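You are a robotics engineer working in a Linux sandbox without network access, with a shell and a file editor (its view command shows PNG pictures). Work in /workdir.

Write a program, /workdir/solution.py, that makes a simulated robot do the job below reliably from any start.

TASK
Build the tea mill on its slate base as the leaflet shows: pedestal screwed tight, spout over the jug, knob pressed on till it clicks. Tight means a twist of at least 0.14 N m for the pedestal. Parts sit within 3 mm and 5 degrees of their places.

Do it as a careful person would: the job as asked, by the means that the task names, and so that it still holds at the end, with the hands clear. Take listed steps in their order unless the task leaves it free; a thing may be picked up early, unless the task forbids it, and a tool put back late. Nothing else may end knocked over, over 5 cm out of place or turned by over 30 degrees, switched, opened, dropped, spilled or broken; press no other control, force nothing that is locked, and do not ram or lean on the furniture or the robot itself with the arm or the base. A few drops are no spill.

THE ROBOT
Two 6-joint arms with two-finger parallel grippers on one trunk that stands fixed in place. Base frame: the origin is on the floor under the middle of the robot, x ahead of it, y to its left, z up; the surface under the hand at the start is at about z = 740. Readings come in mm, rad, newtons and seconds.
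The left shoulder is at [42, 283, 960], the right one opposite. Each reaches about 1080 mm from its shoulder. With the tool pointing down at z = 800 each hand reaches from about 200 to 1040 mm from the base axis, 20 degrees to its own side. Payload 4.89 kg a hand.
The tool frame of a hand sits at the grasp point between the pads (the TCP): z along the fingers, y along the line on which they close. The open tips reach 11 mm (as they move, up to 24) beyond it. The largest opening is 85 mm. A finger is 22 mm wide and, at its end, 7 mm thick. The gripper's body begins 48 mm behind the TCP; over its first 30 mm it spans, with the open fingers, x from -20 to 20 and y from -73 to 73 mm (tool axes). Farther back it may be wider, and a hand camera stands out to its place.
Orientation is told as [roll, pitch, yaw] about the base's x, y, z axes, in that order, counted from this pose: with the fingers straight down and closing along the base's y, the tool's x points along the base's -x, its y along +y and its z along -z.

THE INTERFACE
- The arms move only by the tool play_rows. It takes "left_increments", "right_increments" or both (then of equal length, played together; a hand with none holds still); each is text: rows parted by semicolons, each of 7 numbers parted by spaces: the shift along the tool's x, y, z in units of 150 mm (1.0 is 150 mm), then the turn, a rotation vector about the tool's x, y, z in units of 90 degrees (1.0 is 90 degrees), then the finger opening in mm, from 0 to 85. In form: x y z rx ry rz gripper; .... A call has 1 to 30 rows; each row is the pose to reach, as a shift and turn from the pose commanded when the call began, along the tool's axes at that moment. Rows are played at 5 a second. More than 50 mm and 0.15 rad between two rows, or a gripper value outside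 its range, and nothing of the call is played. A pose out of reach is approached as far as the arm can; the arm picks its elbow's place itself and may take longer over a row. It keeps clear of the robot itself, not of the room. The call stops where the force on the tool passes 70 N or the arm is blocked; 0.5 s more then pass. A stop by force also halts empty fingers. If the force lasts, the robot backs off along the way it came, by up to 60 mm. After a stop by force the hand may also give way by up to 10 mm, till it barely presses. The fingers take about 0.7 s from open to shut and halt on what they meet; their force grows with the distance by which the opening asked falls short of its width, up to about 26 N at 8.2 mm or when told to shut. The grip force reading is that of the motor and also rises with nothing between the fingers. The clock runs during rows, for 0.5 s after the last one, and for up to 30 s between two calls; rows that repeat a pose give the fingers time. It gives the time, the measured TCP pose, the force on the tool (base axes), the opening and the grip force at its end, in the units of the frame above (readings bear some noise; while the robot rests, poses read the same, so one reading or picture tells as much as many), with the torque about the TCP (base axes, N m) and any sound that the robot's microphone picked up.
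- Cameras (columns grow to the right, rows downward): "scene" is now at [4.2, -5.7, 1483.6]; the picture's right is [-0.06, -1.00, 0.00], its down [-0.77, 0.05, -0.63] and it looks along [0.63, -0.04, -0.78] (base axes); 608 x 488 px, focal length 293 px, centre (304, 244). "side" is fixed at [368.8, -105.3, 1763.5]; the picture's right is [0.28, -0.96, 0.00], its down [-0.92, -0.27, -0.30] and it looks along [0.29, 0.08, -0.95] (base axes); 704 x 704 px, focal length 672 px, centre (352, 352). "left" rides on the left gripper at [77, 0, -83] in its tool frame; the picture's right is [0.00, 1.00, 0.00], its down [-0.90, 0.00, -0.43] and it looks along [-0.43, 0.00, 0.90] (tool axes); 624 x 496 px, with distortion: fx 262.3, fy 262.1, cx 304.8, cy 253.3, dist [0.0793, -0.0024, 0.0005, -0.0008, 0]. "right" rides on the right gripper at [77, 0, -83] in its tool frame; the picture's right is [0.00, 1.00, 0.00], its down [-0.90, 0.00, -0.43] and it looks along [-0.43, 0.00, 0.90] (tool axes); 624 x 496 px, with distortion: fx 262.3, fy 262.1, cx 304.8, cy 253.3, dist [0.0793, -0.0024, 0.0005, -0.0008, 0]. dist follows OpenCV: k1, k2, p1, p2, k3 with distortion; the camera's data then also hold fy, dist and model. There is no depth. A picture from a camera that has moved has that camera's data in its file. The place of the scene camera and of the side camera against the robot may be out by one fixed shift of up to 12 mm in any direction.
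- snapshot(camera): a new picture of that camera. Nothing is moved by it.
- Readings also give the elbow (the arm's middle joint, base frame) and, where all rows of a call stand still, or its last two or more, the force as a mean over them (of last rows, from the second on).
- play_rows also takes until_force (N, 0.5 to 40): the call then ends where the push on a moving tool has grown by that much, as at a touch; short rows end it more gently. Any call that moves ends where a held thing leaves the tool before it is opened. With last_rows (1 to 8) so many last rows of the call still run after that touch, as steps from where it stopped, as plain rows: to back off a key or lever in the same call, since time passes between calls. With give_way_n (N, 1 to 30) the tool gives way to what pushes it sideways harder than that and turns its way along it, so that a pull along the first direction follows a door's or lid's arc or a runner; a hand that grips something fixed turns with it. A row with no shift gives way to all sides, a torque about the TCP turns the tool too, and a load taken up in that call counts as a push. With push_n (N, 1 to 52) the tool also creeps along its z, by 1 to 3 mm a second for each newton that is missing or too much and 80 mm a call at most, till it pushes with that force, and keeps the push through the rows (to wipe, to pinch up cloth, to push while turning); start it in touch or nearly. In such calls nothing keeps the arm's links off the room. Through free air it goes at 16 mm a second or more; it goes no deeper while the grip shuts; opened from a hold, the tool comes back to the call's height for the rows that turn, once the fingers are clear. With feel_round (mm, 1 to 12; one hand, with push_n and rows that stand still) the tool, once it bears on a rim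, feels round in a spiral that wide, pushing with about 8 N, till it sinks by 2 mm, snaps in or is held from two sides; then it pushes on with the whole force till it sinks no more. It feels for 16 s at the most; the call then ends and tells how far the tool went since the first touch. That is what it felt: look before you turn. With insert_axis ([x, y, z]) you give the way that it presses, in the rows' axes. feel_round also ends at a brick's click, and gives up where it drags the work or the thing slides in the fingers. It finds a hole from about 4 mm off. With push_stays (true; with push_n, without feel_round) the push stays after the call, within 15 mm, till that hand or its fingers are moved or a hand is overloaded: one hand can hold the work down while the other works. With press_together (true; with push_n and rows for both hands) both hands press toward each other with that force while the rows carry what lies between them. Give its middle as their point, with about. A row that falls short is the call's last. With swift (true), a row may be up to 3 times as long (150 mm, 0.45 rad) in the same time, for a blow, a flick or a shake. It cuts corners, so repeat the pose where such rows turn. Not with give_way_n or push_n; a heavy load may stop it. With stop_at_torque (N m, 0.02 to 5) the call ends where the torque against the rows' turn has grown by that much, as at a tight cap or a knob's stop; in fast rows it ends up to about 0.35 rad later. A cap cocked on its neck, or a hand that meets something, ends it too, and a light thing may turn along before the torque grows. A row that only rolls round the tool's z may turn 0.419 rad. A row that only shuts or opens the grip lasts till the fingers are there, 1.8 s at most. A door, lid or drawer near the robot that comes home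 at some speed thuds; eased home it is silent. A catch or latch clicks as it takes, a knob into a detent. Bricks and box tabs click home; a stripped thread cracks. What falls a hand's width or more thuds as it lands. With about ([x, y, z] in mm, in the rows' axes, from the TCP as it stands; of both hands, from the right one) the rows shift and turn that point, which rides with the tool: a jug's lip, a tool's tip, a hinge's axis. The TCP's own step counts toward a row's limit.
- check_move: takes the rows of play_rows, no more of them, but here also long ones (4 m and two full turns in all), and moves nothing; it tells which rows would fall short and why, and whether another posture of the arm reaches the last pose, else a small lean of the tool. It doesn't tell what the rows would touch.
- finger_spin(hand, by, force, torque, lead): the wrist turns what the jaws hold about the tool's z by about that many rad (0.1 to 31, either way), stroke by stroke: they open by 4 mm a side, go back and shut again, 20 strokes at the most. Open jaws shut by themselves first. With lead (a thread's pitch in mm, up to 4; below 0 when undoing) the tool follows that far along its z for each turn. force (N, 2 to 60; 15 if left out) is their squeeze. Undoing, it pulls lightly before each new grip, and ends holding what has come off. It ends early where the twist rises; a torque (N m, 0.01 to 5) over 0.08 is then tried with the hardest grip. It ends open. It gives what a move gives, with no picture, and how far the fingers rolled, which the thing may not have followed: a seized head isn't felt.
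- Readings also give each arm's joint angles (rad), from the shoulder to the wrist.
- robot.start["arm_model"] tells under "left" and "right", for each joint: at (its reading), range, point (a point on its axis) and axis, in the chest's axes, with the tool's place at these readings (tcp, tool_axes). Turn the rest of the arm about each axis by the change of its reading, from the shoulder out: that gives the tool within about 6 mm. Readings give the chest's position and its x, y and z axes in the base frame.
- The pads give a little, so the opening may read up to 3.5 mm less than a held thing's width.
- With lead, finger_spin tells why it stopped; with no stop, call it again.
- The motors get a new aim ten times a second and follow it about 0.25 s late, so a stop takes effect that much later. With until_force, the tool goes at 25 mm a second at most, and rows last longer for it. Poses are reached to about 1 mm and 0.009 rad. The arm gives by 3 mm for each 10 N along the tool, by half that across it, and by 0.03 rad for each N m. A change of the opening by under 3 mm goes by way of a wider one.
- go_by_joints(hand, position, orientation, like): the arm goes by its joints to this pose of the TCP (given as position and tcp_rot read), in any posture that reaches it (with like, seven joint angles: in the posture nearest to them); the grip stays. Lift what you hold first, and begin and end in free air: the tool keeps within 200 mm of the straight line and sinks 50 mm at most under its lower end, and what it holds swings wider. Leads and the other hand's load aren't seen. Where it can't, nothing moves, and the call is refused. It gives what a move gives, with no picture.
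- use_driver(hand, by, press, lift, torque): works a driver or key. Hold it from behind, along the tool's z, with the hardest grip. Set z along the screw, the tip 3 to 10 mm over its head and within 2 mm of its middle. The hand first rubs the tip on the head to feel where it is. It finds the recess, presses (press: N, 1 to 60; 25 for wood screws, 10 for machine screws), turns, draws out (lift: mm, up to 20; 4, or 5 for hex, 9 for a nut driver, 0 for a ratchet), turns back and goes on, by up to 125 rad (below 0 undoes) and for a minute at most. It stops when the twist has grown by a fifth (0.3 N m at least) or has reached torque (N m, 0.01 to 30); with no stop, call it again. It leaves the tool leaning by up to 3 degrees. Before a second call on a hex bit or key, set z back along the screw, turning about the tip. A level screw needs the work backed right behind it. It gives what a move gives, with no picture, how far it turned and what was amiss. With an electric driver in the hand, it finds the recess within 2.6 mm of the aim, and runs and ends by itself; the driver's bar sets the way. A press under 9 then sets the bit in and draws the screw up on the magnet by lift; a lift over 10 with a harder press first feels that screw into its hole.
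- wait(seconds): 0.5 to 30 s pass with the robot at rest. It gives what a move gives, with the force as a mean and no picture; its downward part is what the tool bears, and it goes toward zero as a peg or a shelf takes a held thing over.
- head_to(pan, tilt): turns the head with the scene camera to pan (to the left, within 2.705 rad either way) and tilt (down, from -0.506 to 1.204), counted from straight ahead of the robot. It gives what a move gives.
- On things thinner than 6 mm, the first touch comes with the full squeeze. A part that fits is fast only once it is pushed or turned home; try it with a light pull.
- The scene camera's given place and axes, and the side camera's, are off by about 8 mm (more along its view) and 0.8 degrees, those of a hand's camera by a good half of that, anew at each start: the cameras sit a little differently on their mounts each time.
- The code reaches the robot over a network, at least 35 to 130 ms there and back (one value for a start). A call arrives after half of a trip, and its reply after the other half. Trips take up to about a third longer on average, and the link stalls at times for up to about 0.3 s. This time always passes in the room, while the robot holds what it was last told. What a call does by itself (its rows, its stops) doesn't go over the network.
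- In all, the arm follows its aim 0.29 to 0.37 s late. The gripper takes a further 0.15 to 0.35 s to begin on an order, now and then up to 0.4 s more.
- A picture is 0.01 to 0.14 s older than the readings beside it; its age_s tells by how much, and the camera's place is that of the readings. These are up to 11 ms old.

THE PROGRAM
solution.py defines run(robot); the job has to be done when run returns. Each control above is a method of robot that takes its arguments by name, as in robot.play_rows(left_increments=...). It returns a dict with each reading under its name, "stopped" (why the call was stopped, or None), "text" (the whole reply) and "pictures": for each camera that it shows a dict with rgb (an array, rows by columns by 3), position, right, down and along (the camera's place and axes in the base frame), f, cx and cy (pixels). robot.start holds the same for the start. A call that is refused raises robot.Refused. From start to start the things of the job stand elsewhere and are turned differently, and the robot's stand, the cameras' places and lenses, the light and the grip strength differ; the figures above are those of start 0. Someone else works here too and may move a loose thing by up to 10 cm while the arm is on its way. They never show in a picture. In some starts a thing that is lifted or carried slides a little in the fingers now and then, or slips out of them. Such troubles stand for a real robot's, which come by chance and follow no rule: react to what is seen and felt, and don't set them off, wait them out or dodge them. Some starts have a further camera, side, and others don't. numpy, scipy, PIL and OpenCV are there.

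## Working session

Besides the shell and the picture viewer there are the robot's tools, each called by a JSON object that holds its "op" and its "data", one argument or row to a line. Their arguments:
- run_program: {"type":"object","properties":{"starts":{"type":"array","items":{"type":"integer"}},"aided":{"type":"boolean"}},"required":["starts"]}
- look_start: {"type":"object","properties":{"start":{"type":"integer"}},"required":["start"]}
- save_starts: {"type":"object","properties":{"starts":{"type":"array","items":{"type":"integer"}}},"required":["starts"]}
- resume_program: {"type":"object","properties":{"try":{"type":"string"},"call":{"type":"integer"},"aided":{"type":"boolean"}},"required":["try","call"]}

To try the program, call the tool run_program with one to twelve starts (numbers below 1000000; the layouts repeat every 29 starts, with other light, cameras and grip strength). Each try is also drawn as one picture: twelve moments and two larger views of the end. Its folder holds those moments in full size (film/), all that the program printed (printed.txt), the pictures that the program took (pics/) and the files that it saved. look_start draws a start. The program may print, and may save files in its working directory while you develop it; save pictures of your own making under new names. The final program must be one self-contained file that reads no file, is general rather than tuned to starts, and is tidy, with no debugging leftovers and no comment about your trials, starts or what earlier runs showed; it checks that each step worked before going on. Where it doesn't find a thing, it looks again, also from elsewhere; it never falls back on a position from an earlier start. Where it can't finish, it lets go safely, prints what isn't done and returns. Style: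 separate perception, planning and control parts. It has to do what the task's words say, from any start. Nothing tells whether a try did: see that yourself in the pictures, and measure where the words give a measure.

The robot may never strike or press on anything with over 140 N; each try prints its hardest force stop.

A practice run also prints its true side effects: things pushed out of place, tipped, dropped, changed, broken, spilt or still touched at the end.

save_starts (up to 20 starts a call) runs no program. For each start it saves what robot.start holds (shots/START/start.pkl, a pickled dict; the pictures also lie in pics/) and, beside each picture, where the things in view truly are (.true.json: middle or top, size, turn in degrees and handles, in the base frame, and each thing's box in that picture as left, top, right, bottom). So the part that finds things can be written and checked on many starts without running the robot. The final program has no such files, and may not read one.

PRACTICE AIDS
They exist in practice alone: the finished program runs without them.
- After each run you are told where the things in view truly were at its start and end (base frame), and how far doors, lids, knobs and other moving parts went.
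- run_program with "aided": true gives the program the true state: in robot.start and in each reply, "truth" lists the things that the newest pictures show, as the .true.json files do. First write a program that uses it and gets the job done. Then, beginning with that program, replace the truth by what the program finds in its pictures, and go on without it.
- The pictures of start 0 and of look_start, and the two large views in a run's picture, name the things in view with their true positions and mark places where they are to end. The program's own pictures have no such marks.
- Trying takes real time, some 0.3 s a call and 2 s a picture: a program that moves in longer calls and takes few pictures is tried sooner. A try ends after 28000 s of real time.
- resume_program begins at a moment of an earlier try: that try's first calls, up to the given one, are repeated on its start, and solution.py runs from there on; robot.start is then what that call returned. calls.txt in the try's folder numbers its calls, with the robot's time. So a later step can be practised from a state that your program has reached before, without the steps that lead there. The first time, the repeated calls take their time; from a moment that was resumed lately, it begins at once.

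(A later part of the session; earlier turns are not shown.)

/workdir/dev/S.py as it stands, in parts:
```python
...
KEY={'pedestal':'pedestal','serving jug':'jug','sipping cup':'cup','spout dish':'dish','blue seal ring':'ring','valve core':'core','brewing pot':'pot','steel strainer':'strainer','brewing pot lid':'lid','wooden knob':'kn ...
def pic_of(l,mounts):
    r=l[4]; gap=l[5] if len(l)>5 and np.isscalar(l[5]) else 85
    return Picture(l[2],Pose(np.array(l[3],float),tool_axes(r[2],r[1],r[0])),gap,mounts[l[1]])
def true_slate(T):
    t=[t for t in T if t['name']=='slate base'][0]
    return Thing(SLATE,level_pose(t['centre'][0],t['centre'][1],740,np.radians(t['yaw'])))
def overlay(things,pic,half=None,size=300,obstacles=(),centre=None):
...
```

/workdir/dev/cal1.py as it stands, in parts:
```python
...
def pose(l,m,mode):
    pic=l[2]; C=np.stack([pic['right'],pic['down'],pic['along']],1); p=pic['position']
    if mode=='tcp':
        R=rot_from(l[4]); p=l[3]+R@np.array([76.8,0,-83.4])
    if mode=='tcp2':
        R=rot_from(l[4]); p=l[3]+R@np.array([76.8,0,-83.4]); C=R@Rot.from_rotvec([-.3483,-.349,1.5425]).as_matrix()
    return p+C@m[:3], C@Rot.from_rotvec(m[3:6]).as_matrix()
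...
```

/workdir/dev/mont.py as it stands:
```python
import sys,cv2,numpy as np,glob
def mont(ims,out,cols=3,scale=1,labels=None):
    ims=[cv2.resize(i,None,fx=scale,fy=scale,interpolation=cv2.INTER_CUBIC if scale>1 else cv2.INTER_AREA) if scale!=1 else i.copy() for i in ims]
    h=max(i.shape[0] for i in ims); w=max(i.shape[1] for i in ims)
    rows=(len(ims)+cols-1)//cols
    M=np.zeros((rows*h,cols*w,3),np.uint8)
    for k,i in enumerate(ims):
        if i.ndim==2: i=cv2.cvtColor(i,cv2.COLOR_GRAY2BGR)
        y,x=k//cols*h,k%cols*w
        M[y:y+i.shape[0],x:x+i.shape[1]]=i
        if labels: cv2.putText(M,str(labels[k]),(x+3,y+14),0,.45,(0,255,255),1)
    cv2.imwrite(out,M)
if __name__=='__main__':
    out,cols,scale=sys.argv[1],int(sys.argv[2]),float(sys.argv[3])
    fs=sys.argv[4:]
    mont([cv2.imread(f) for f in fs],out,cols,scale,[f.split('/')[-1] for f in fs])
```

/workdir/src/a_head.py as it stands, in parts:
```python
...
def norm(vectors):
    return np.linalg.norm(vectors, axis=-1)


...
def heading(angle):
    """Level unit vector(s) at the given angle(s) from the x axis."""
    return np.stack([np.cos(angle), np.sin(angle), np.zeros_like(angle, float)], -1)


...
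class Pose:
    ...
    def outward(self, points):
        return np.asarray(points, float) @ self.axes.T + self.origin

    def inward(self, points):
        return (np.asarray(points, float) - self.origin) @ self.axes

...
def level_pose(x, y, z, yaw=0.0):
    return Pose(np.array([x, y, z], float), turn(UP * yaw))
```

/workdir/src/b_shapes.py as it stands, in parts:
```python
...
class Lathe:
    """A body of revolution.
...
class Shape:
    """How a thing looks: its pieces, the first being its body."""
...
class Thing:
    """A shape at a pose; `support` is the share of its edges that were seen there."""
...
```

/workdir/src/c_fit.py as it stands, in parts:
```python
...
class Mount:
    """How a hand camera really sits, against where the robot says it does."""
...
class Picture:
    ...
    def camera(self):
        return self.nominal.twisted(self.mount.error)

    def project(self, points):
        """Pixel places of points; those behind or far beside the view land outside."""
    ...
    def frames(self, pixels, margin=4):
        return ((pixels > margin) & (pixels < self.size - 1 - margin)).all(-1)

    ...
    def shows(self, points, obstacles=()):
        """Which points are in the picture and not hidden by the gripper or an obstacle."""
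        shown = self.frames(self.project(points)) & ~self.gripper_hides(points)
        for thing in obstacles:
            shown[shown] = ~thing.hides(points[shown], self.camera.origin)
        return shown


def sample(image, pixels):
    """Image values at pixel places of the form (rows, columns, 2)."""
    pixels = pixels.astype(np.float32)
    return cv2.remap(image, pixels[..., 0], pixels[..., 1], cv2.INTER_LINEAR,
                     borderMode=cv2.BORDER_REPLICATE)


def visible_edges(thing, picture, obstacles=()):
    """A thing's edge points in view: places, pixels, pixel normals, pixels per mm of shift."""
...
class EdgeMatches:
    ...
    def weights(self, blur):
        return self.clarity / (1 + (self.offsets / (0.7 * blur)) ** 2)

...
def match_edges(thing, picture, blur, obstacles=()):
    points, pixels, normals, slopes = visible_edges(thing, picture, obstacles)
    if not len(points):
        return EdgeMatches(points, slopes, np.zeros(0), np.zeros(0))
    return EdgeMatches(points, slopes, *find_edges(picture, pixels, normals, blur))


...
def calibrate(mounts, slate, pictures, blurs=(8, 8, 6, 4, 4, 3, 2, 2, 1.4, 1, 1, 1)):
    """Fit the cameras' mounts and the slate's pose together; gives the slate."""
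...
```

```bash
cd /workdir; cat > dev/data.py <<'E'
from S import *
def true_things(T):
    out=[]
    for t in T:
        if t['name'] in KEY and t['tilt']<2:
            k=KEY[t['name']]; c=np.array(t['centre'],float); a=np.radians(t['yaw'])
            if k=='dish': c-=11*heading(a)
            out.append(Thing(SHAPES[k],level_pose(c[0],c[1],t['foot_top_z'][0],a)))
    return out
def start_truth(s):
    T=[]
    for f in glob.glob(f'/workdir/shots/{s%29}/pics/*.true.json'):
        for t in json.load(open(f))['things']:
            if not any(u['name']==t['name'] and u['centre']==t['centre'] for u in T): T.append(t)
    return T
def mounts0():
    m={'left':Mount(),'right':Mount()}
    m['right'].error=np.array([-1.56,0,0.32,.006,.003,.003]); m['left'].error=np.array([-2.4,-.65,-2.57,.007,-.001,-.002])
    return m
STARTS=(31,36,40,42,43,47,50,51,52,53)
def survey(s):
    log,T,am=pickle.load(open(f'/workdir/runs/010_start{s}/log.pkl','rb'))
    m={'left':Mount(),'right':Mount()}
    pics=[pic_of(l,m) for l in log]
    T2=log[-1][6]
    slate,_=calibrate(list(m.values()),true_slate(T2 if any(t['name']=='slate base' for t in T2) else T),pics[12:])
    slate,_=calibrate(list(m.values()),slate,pics)
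    return pics,slate,T,log,m
E
cat > dev/t2.py <<'E'
from data import *
m=mounts0()
log=pickle.load(open('runs/005_start0/log.pkl','rb'))
log8=pickle.load(open('runs/008_start0/log.pkl','rb'))
things=true_things(start_truth(0))
ims=[]
for name in sys.argv[1:]:
    full=[k for k,v in KEY.items() if v==name][0]
    P=[pic_of(l,m) for l in log if l[0]==full][:2]+[pic_of(l,m) for l in log8 if l[0] in(full+' above',full+' before')][:2]
    t=min([t for t in things if t.shape.name==name],key=lambda t:norm(t.pose.origin-P[-1].tool.origin))
    f=fit(t,P,ON_TABLE)
    print(name,t.pose.origin,f.pose.origin,f.support)
    for p in P:
        q=visible_edges(f,p)[1]
        if len(q)==0: ims+= [np.zeros((460,460,3),np.uint8)]; continue
        ims.append(overlay([f],p,size=460))
mont(ims,'tmp/a.png',4)
E
python3 dev/t2.py pedestal jug cup
```

```text
pedestal [437. -74. 740.] [436.208 -73.913 739.999] 0.689139441107333
jug [ 525. -409.  740.] [ 525.024 -409.375  739.998] 0.4841244659115923
cup [ 697. -246.  748.] [ 696.878 -246.621  747.998] 0.8642742914302919
```

View /workdir/tmp/a.png

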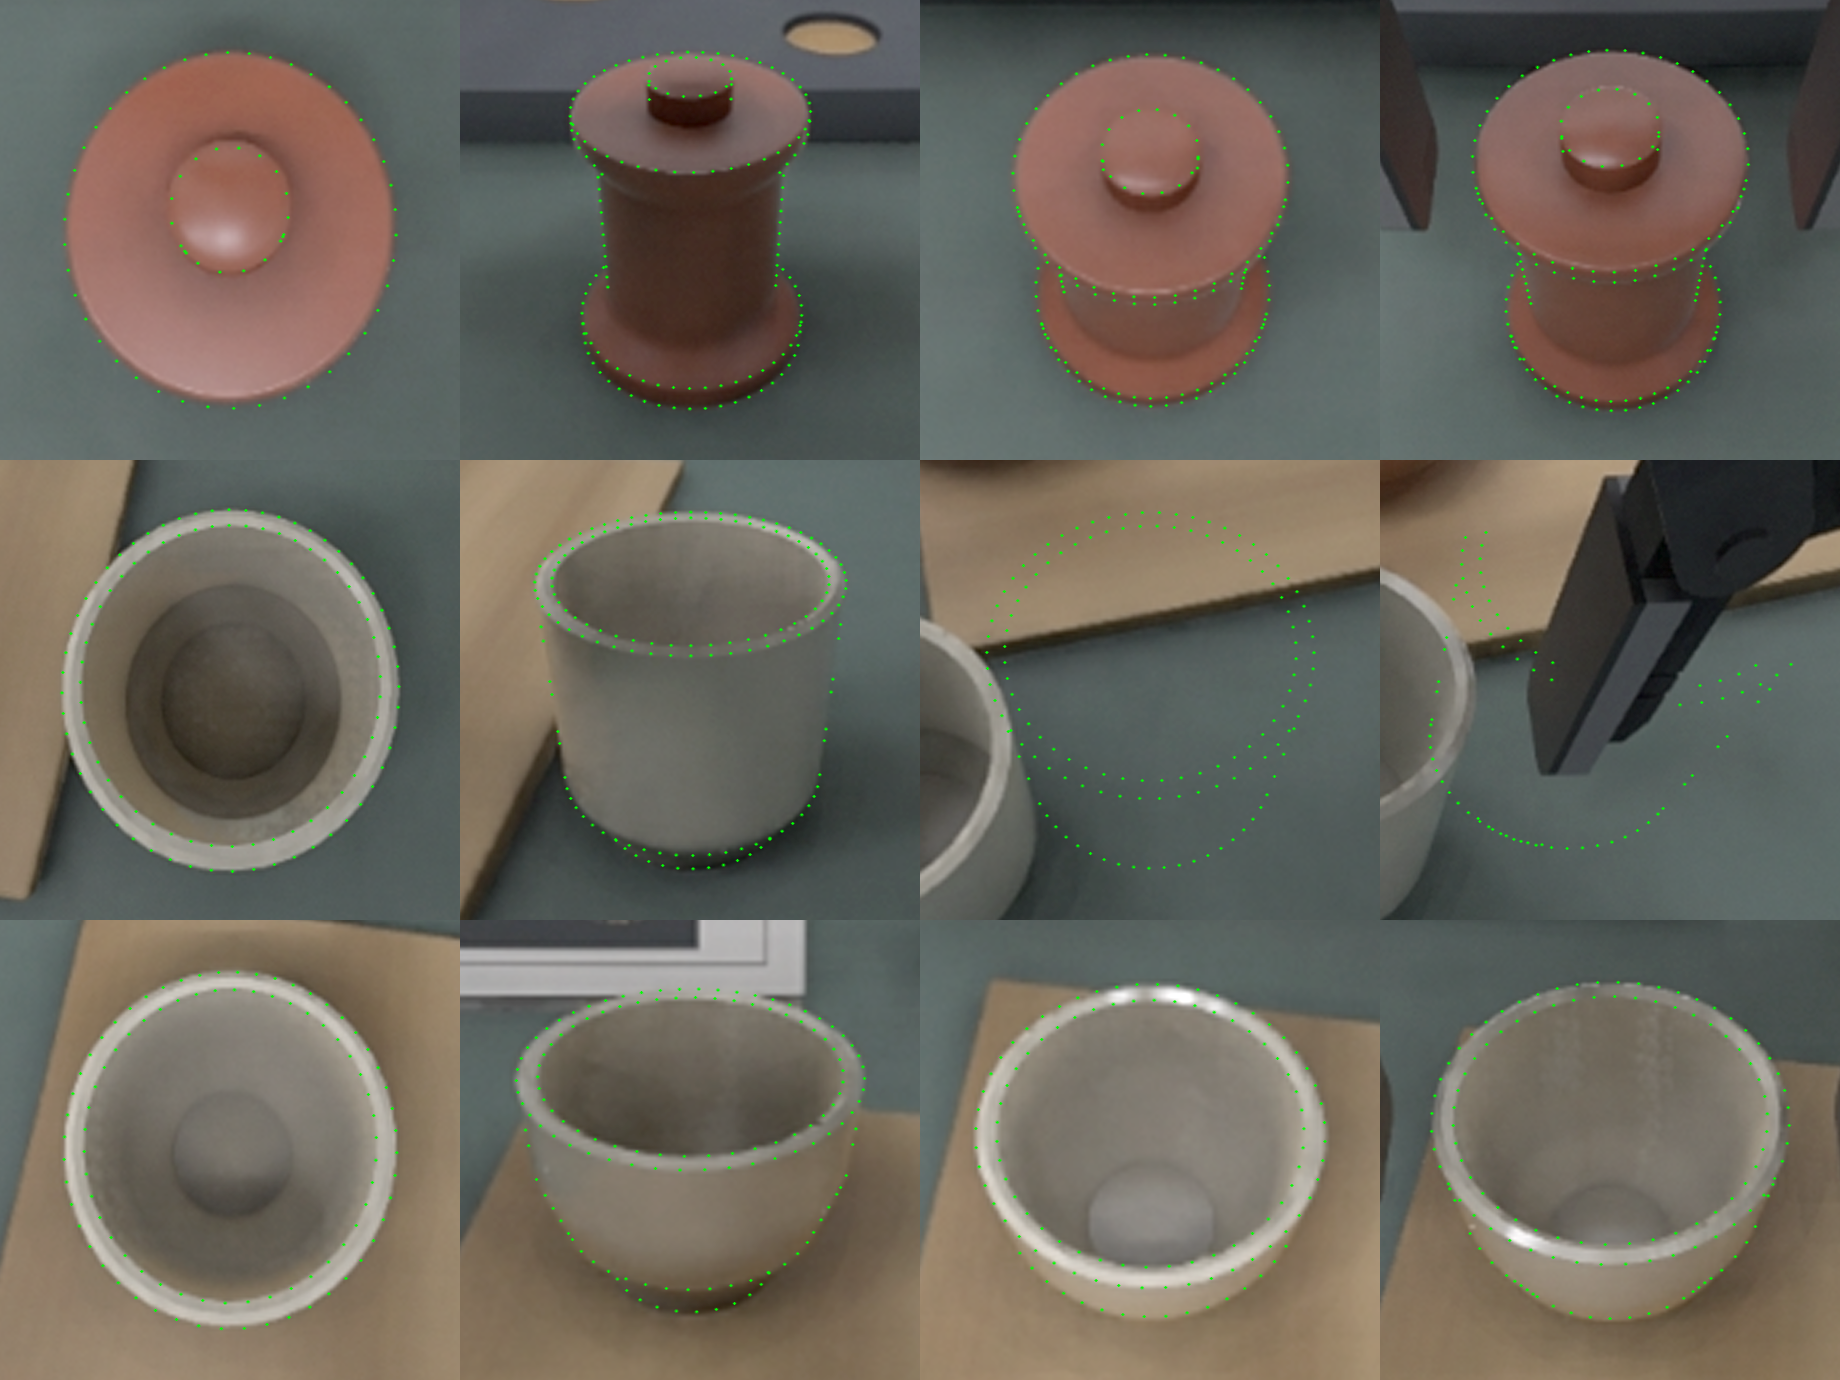

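```bash
cd /workdir; python3 dev/t2.py dish ring core; cp tmp/a.png tmp/b.png; python3 dev/t2.py pot strainer lid knob
```

```text
dish [ 523.027 -282.233  748.   ] [ 523.19  -282.427  748.   ] 0.6280568036574112
ring [789. 223. 740.] [788.796 222.766 740.   ] 0.6852224402342216
core [694. -16. 740.] [694.049 -16.135 740.   ] 0.598884031467223
pot [676. 245. 748.] [675.266 245.266 747.998] 0.6034173046158781
strainer [671. 338. 748.] [671.016 338.125 747.999] 0.600815446882397
lid [788. 314. 740.] [787.402 313.705 739.999] 0.6639438554153996
knob [ 723. -110.  740.] [ 723.349 -109.795  740.   ] 0.6920149526305696
```

View /workdir/tmp/b.png

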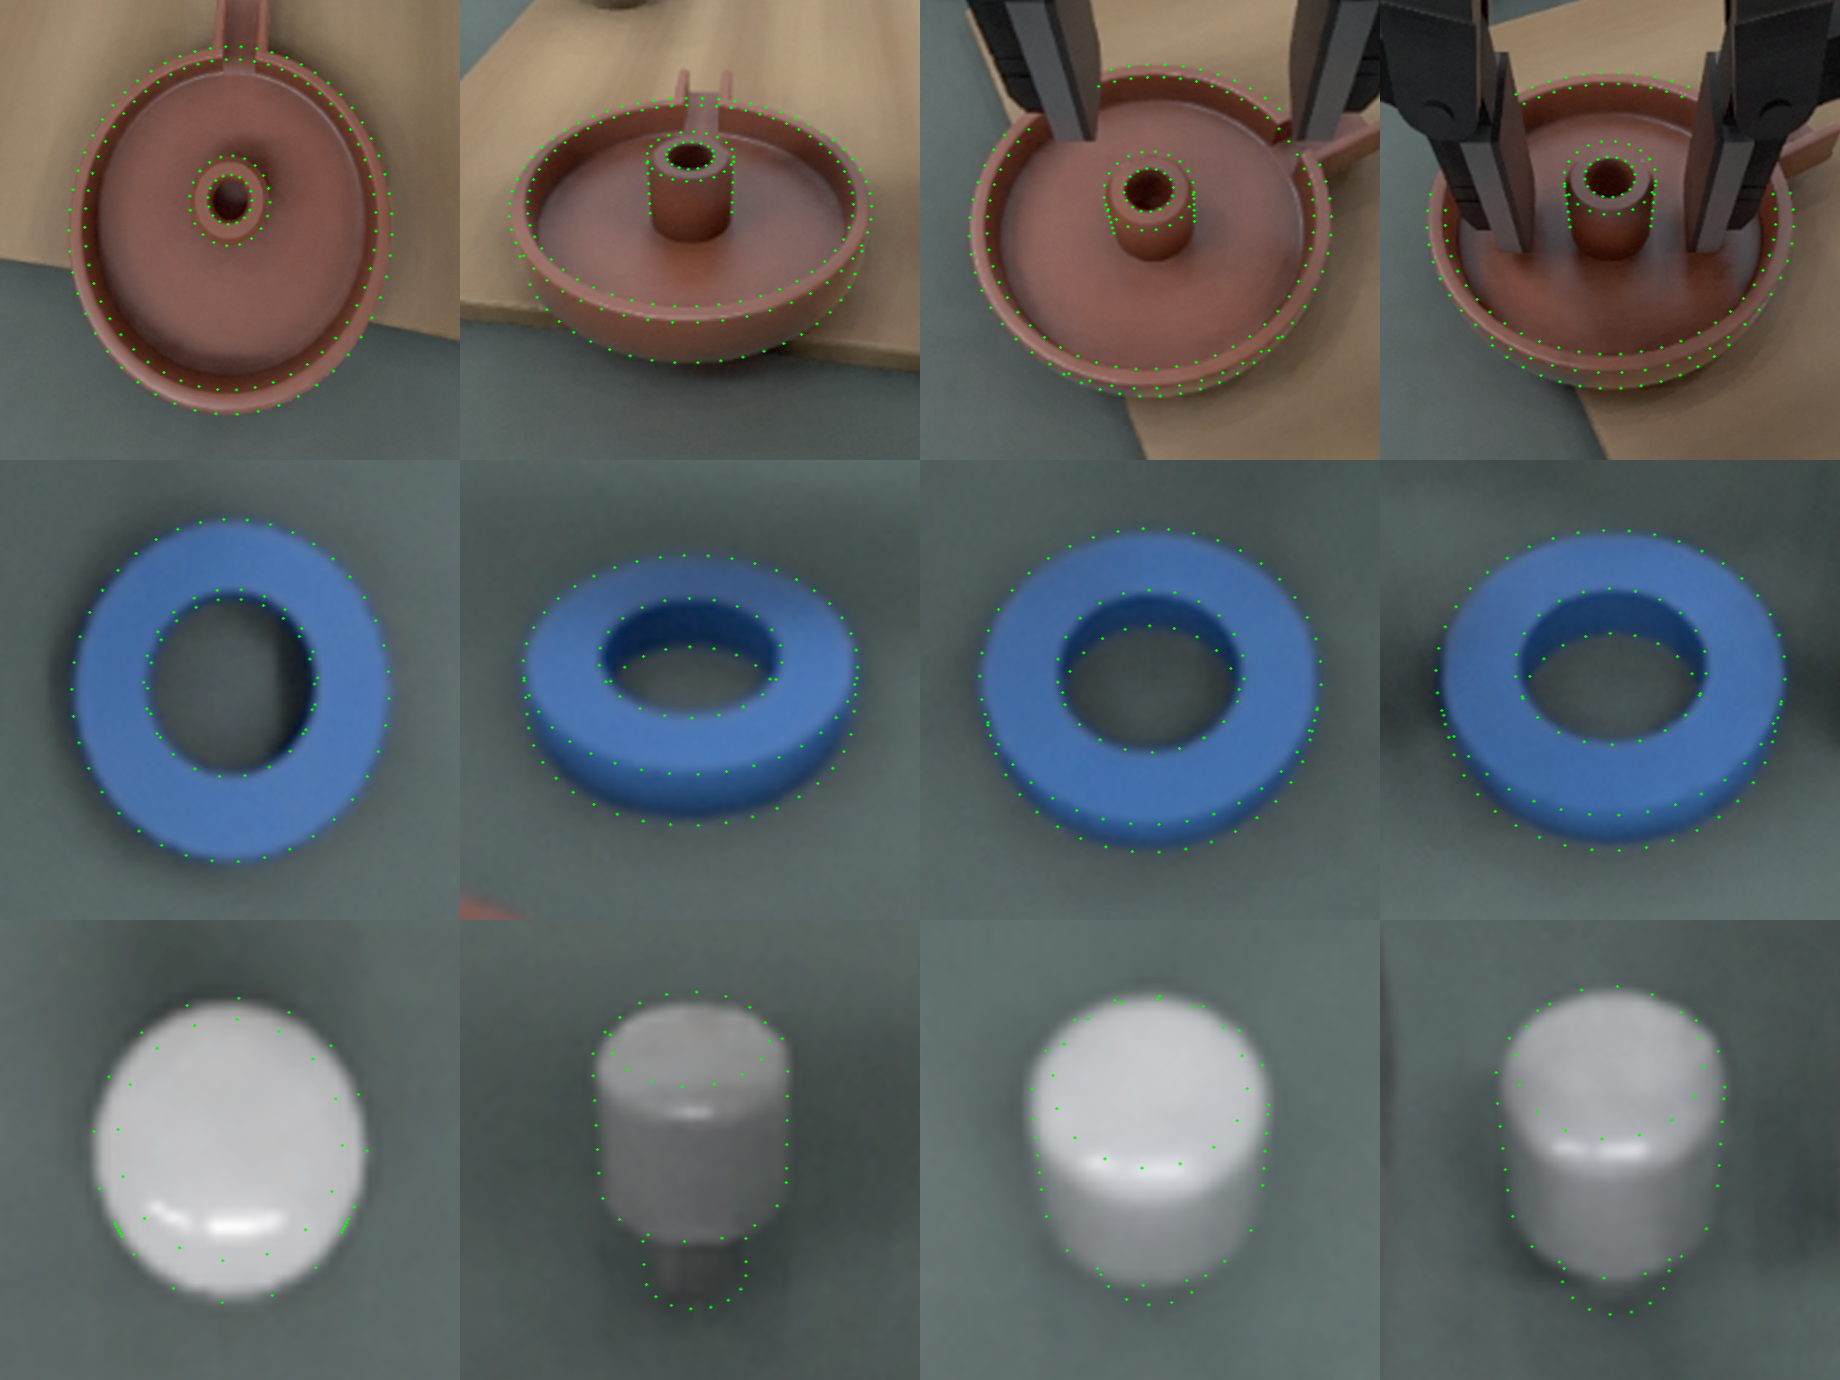

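View /workdir/tmp/a.png

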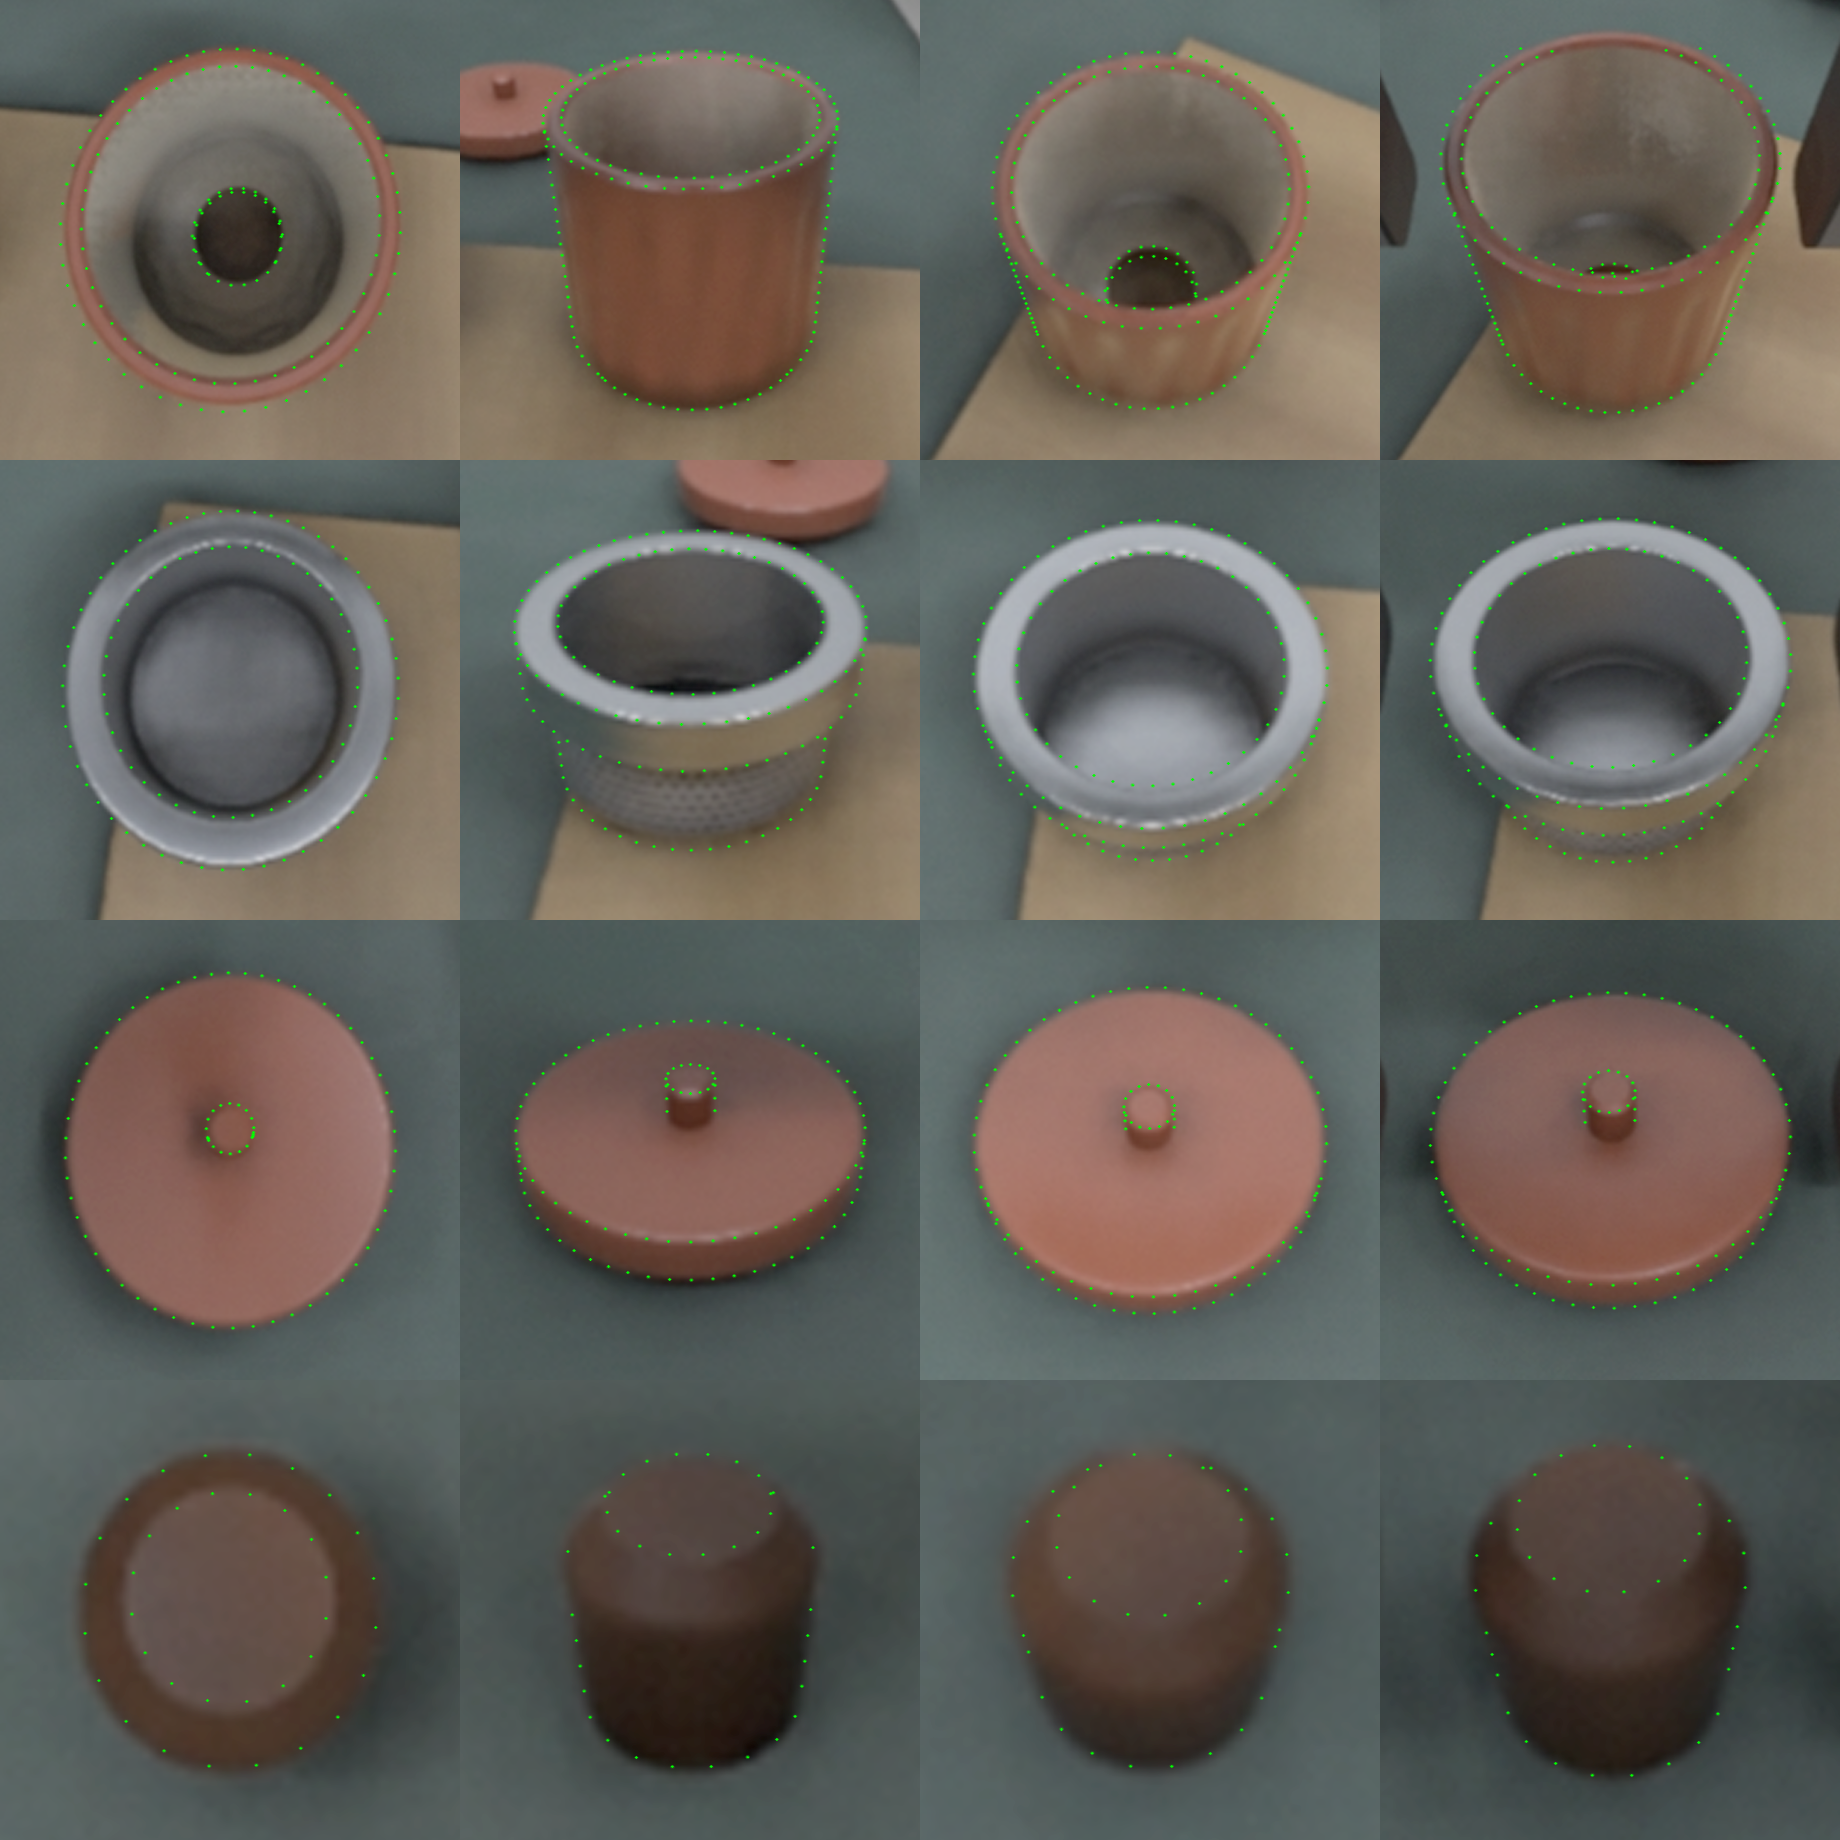

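```bash
cd /workdir; cat > dev/prof.py <<'E'
from data import *
m=mounts0()
log=pickle.load(open('runs/005_start0/log.pkl','rb'))
log8=pickle.load(open('runs/008_start0/log.pkl','rb'))
things=true_things(start_truth(0))
G=[]   # (thing,pics)
for t in things:
    full=[k for k,v in KEY.items() if v==t.shape.name][0]
    P=[pic_of(l,m) for l in log if l[0]==full]
    if t.shape.name!='jug': P+=[pic_of(l,m) for l in log8 if l[0] in(full+' above',full+' before')]
    P=[p for p in P if norm(p.camera.origin-t.pose.origin)<260]
    G.append([t,P,3.])
for s in STARTS:
    pics,slate,T,lg,_=survey(s)
    for t in true_things(T):
        P=[p for p in pics if p.shows(t.pose.outward([[0,0,10]]))[0] and norm(p.camera.origin-t.pose.origin)<420]
        if len(P)>=2 and fit(t,P,ON_TABLE).support>.5: G.append([t,P,1.])
pickle.dump([(g[0].shape.name,g[0].pose.origin,g[0].pose.axes) for g in G],open('tmp/x.pkl','wb'))
NEW=dict(PROFILES)
NEW.update(
 pedestal=[(0, 12), (4.2, 12), (4.2, 0), (24, 0), (24, 5), (17.5, 10), (17.5, 46), (22, 53), (22, 56), (7.3, 56), (7.3, 63), (0, 64)],
 dish=[(0, 0), (24, 0), (41, 9), (42, 22), (38.5, 22), (38, 13), (9.5, 13), (9, 31), (5, 31), (5, 18), (0, 18)],
 core=[(0, 0), (3.5, 0), (3.5, 11), (8, 11), (8, 25), (0, 26)],
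 pot=[(11, 0), (26, 0), (27.5, 4), (28.5, 58), (25.5, 58), (24.5, 8), (11, 6)],
 knob=[(0, 9), (4.2, 9), (4.2, 0), (9, 0), (10, 14), (7, 20), (0, 20)])
for name in PROFILES:
    gs=[g for g in G if g[0].shape.name==name]
    if not gs: continue
    p0=np.array(NEW[name],float); prof=p0.copy(); n=len(prof)
    for it in range(5):
        shape=Shape(name,(Lathe(prof),))
        N=np.eye(2*n)/.15**2; b=N@(p0-prof).ravel(); sup=[]
        for g in gs:
            t=g[0]=fit(Thing(shape,g[0].pose),g[1],ON_TABLE,NARROW); sup.append(t.support)
            for p in g[1]:
                mt=match_edges(t,p,1.4)
                if not len(mt.points): continue
                q=t.pose.inward(mt.points); r=np.hypot(q[:,0],q[:,1]); rz=np.c_[r,q[:,2]]
                a=prof; d=np.roll(prof,-1,0)-prof
                u=(((rz[:,None]-a)*d).sum(-1)/(d*d).sum(-1)).clip(0,1); dist=norm(rz[:,None]-a-u[...,None]*d); k=dist.argmin(1); u=u[np.arange(len(k)),k]
                sl=mt.slopes@t.pose.axes; dr=(sl[:,:2]*q[:,:2]).sum(1)/r; dz=sl[:,2]
                J=np.zeros((len(k),n,2)); i=np.arange(len(k))
                J[i,k]+=np.c_[dr,dz]*(1-u)[:,None]; J[i,(k+1)%n]+=np.c_[dr,dz]*u[:,None]
                J=J.reshape(len(k),-1); W=J.T*mt.weights(1.4)*g[2]
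                N+=W@J; b+=W@mt.offsets
        st=np.linalg.solve(N,b).reshape(-1,2); st[p0[:,0]==0]=0
        prof=prof+st
        if it in(0,4): print(name,it,len(gs),np.mean(sup).round(3))
    print('   ',name,'=',[tuple(float(x) for x in v) for v in prof.round(1)])
E
time python3 dev/prof.py
```

```text
pedestal 0 5 0.818
pedestal 4 5 0.838
    pedestal = [(0.0, 12.0), (4.2, 12.0), (4.2, 0.0), (23.8, 0.0), (24.1, 4.9), (17.7, 10.0), (17.6, 45.9), (21.7, 53.1), (21.9, 55.7), (7.6, 56.0), (7.9, 62.5), (0.0, 64.0)]
jug 0 6 0.782
jug 4 6 0.869
    jug = [(0.0, 0.0), (20.0, -0.1), (19.9, 5.1), (26.4, 11.7), (28.0, 55.9), (24.8, 55.9), (24.0, 13.0), (14.0, 7.0), (0.0, 7.0)]
cup 0 17 0.829
cup 4 17 0.843
    cup = [(0.0, 0.0), (13.3, -0.2), (13.0, 5.0), (20.3, 11.1), (23.8, 21.8), (25.1, 35.8), (21.9, 35.9), (21.0, 22.0), (17.0, 12.0), (10.0, 8.0), (0.0, 8.0)]
dish 0 5 0.776
dish 4 5 0.81
    dish = [(0.0, 0.0), (24.0, -0.0), (40.9, 9.2), (41.7, 22.3), (38.5, 22.2), (38.0, 13.0), (9.9, 13.0), (8.6, 30.8), (5.1, 30.9), (5.0, 18.0), (0.0, 18.0)]
ring 0 8 0.774
ring 4 8 0.851
    ring = [(11.0, 0.2), (19.4, 0.5), (19.9, 8.0), (10.5, 8.2)]
core 0 10 0.763
core 4 10 0.834
    core = [(0.0, 0.0), (3.1, 0.4), (3.5, 11.0), (7.6, 11.1), (7.8, 24.5), (0.0, 26.0)]
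pot 0 10 0.679
pot 4 10 0.825
    pot = [(11.7, 0.3), (27.1, -0.1), (28.5, 3.8), (28.9, 57.5), (25.3, 57.5), (24.5, 8.0), (10.7, 6.0)]
strainer 0 10 0.727
strainer 4 10 0.794
    strainer = [(0.0, 0.0), (23.5, 0.1), (24.0, 22.0), (28.5, 21.7), (28.7, 30.7), (22.5, 30.7), (22.0, 2.0), (0.0, 2.0)]
lid 0 8 0.776
lid 4 8 0.802
    lid = [(0.0, 0.0), (20.8, 0.2), (21.0, 6.0), (28.5, 5.9), (28.8, 13.7), (4.0, 14.0), (3.8, 21.6), (0.0, 22.0)]
knob 0 11 0.805
knob 4 11 0.849
    knob = [(0.0, 9.0), (4.2, 9.0), (4.2, -0.0), (8.8, 0.1), (10.2, 14.6), (7.1, 20.1), (0.0, 20.0)]
real	1m28.906s
user	1m25.485s
sys	0m3.426s
```

```bash
cd /workdir; cat > dev/t3.py <<'E'
from data import *
# rectified mosaics of the surveys
ims=[]
xs=np.arange(1100,100,-2.5); ys=np.arange(800,-900,-2.5)
X,Y=np.meshgrid(xs,ys,indexing='ij'); P=np.stack([X,Y,X*0+745],-1)
for s in STARTS[:9]:
    log,T,am=pickle.load(open(f'/workdir/runs/010_start{s}/log.pkl','rb'))
    m={'left':Mount(),'right':Mount()}
    acc=np.zeros(P.shape); W=np.zeros(X.shape)
    for l in log[:12]:
        p=pic_of(l,m); q=p.project(P); ok=p.frames(q)&(q[...,1]<300)
        w=ok/ (norm(P[...,:2]-p.camera.origin[:2])+80)**6
        acc+=sample(p.rgb,q)*w[...,None]; W+=w
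    im=(acc/(W[...,None]+1e-30))[...,::-1].astype(np.uint8).copy()
    for y in range(-800,801,200): cv2.putText(im,str(y),(int((800-y)/2.5)-12,395),0,.35,(0,255,255))
    for x in range(200,1100,200): cv2.putText(im,str(x),(0,int((1100-x)/2.5)+3),0,.35,(0,255,255))
    ims.append(im)
mont(ims,'tmp/a.png',3,1,STARTS)
E
python3 dev/t3.py
```

```text
(no output)
```

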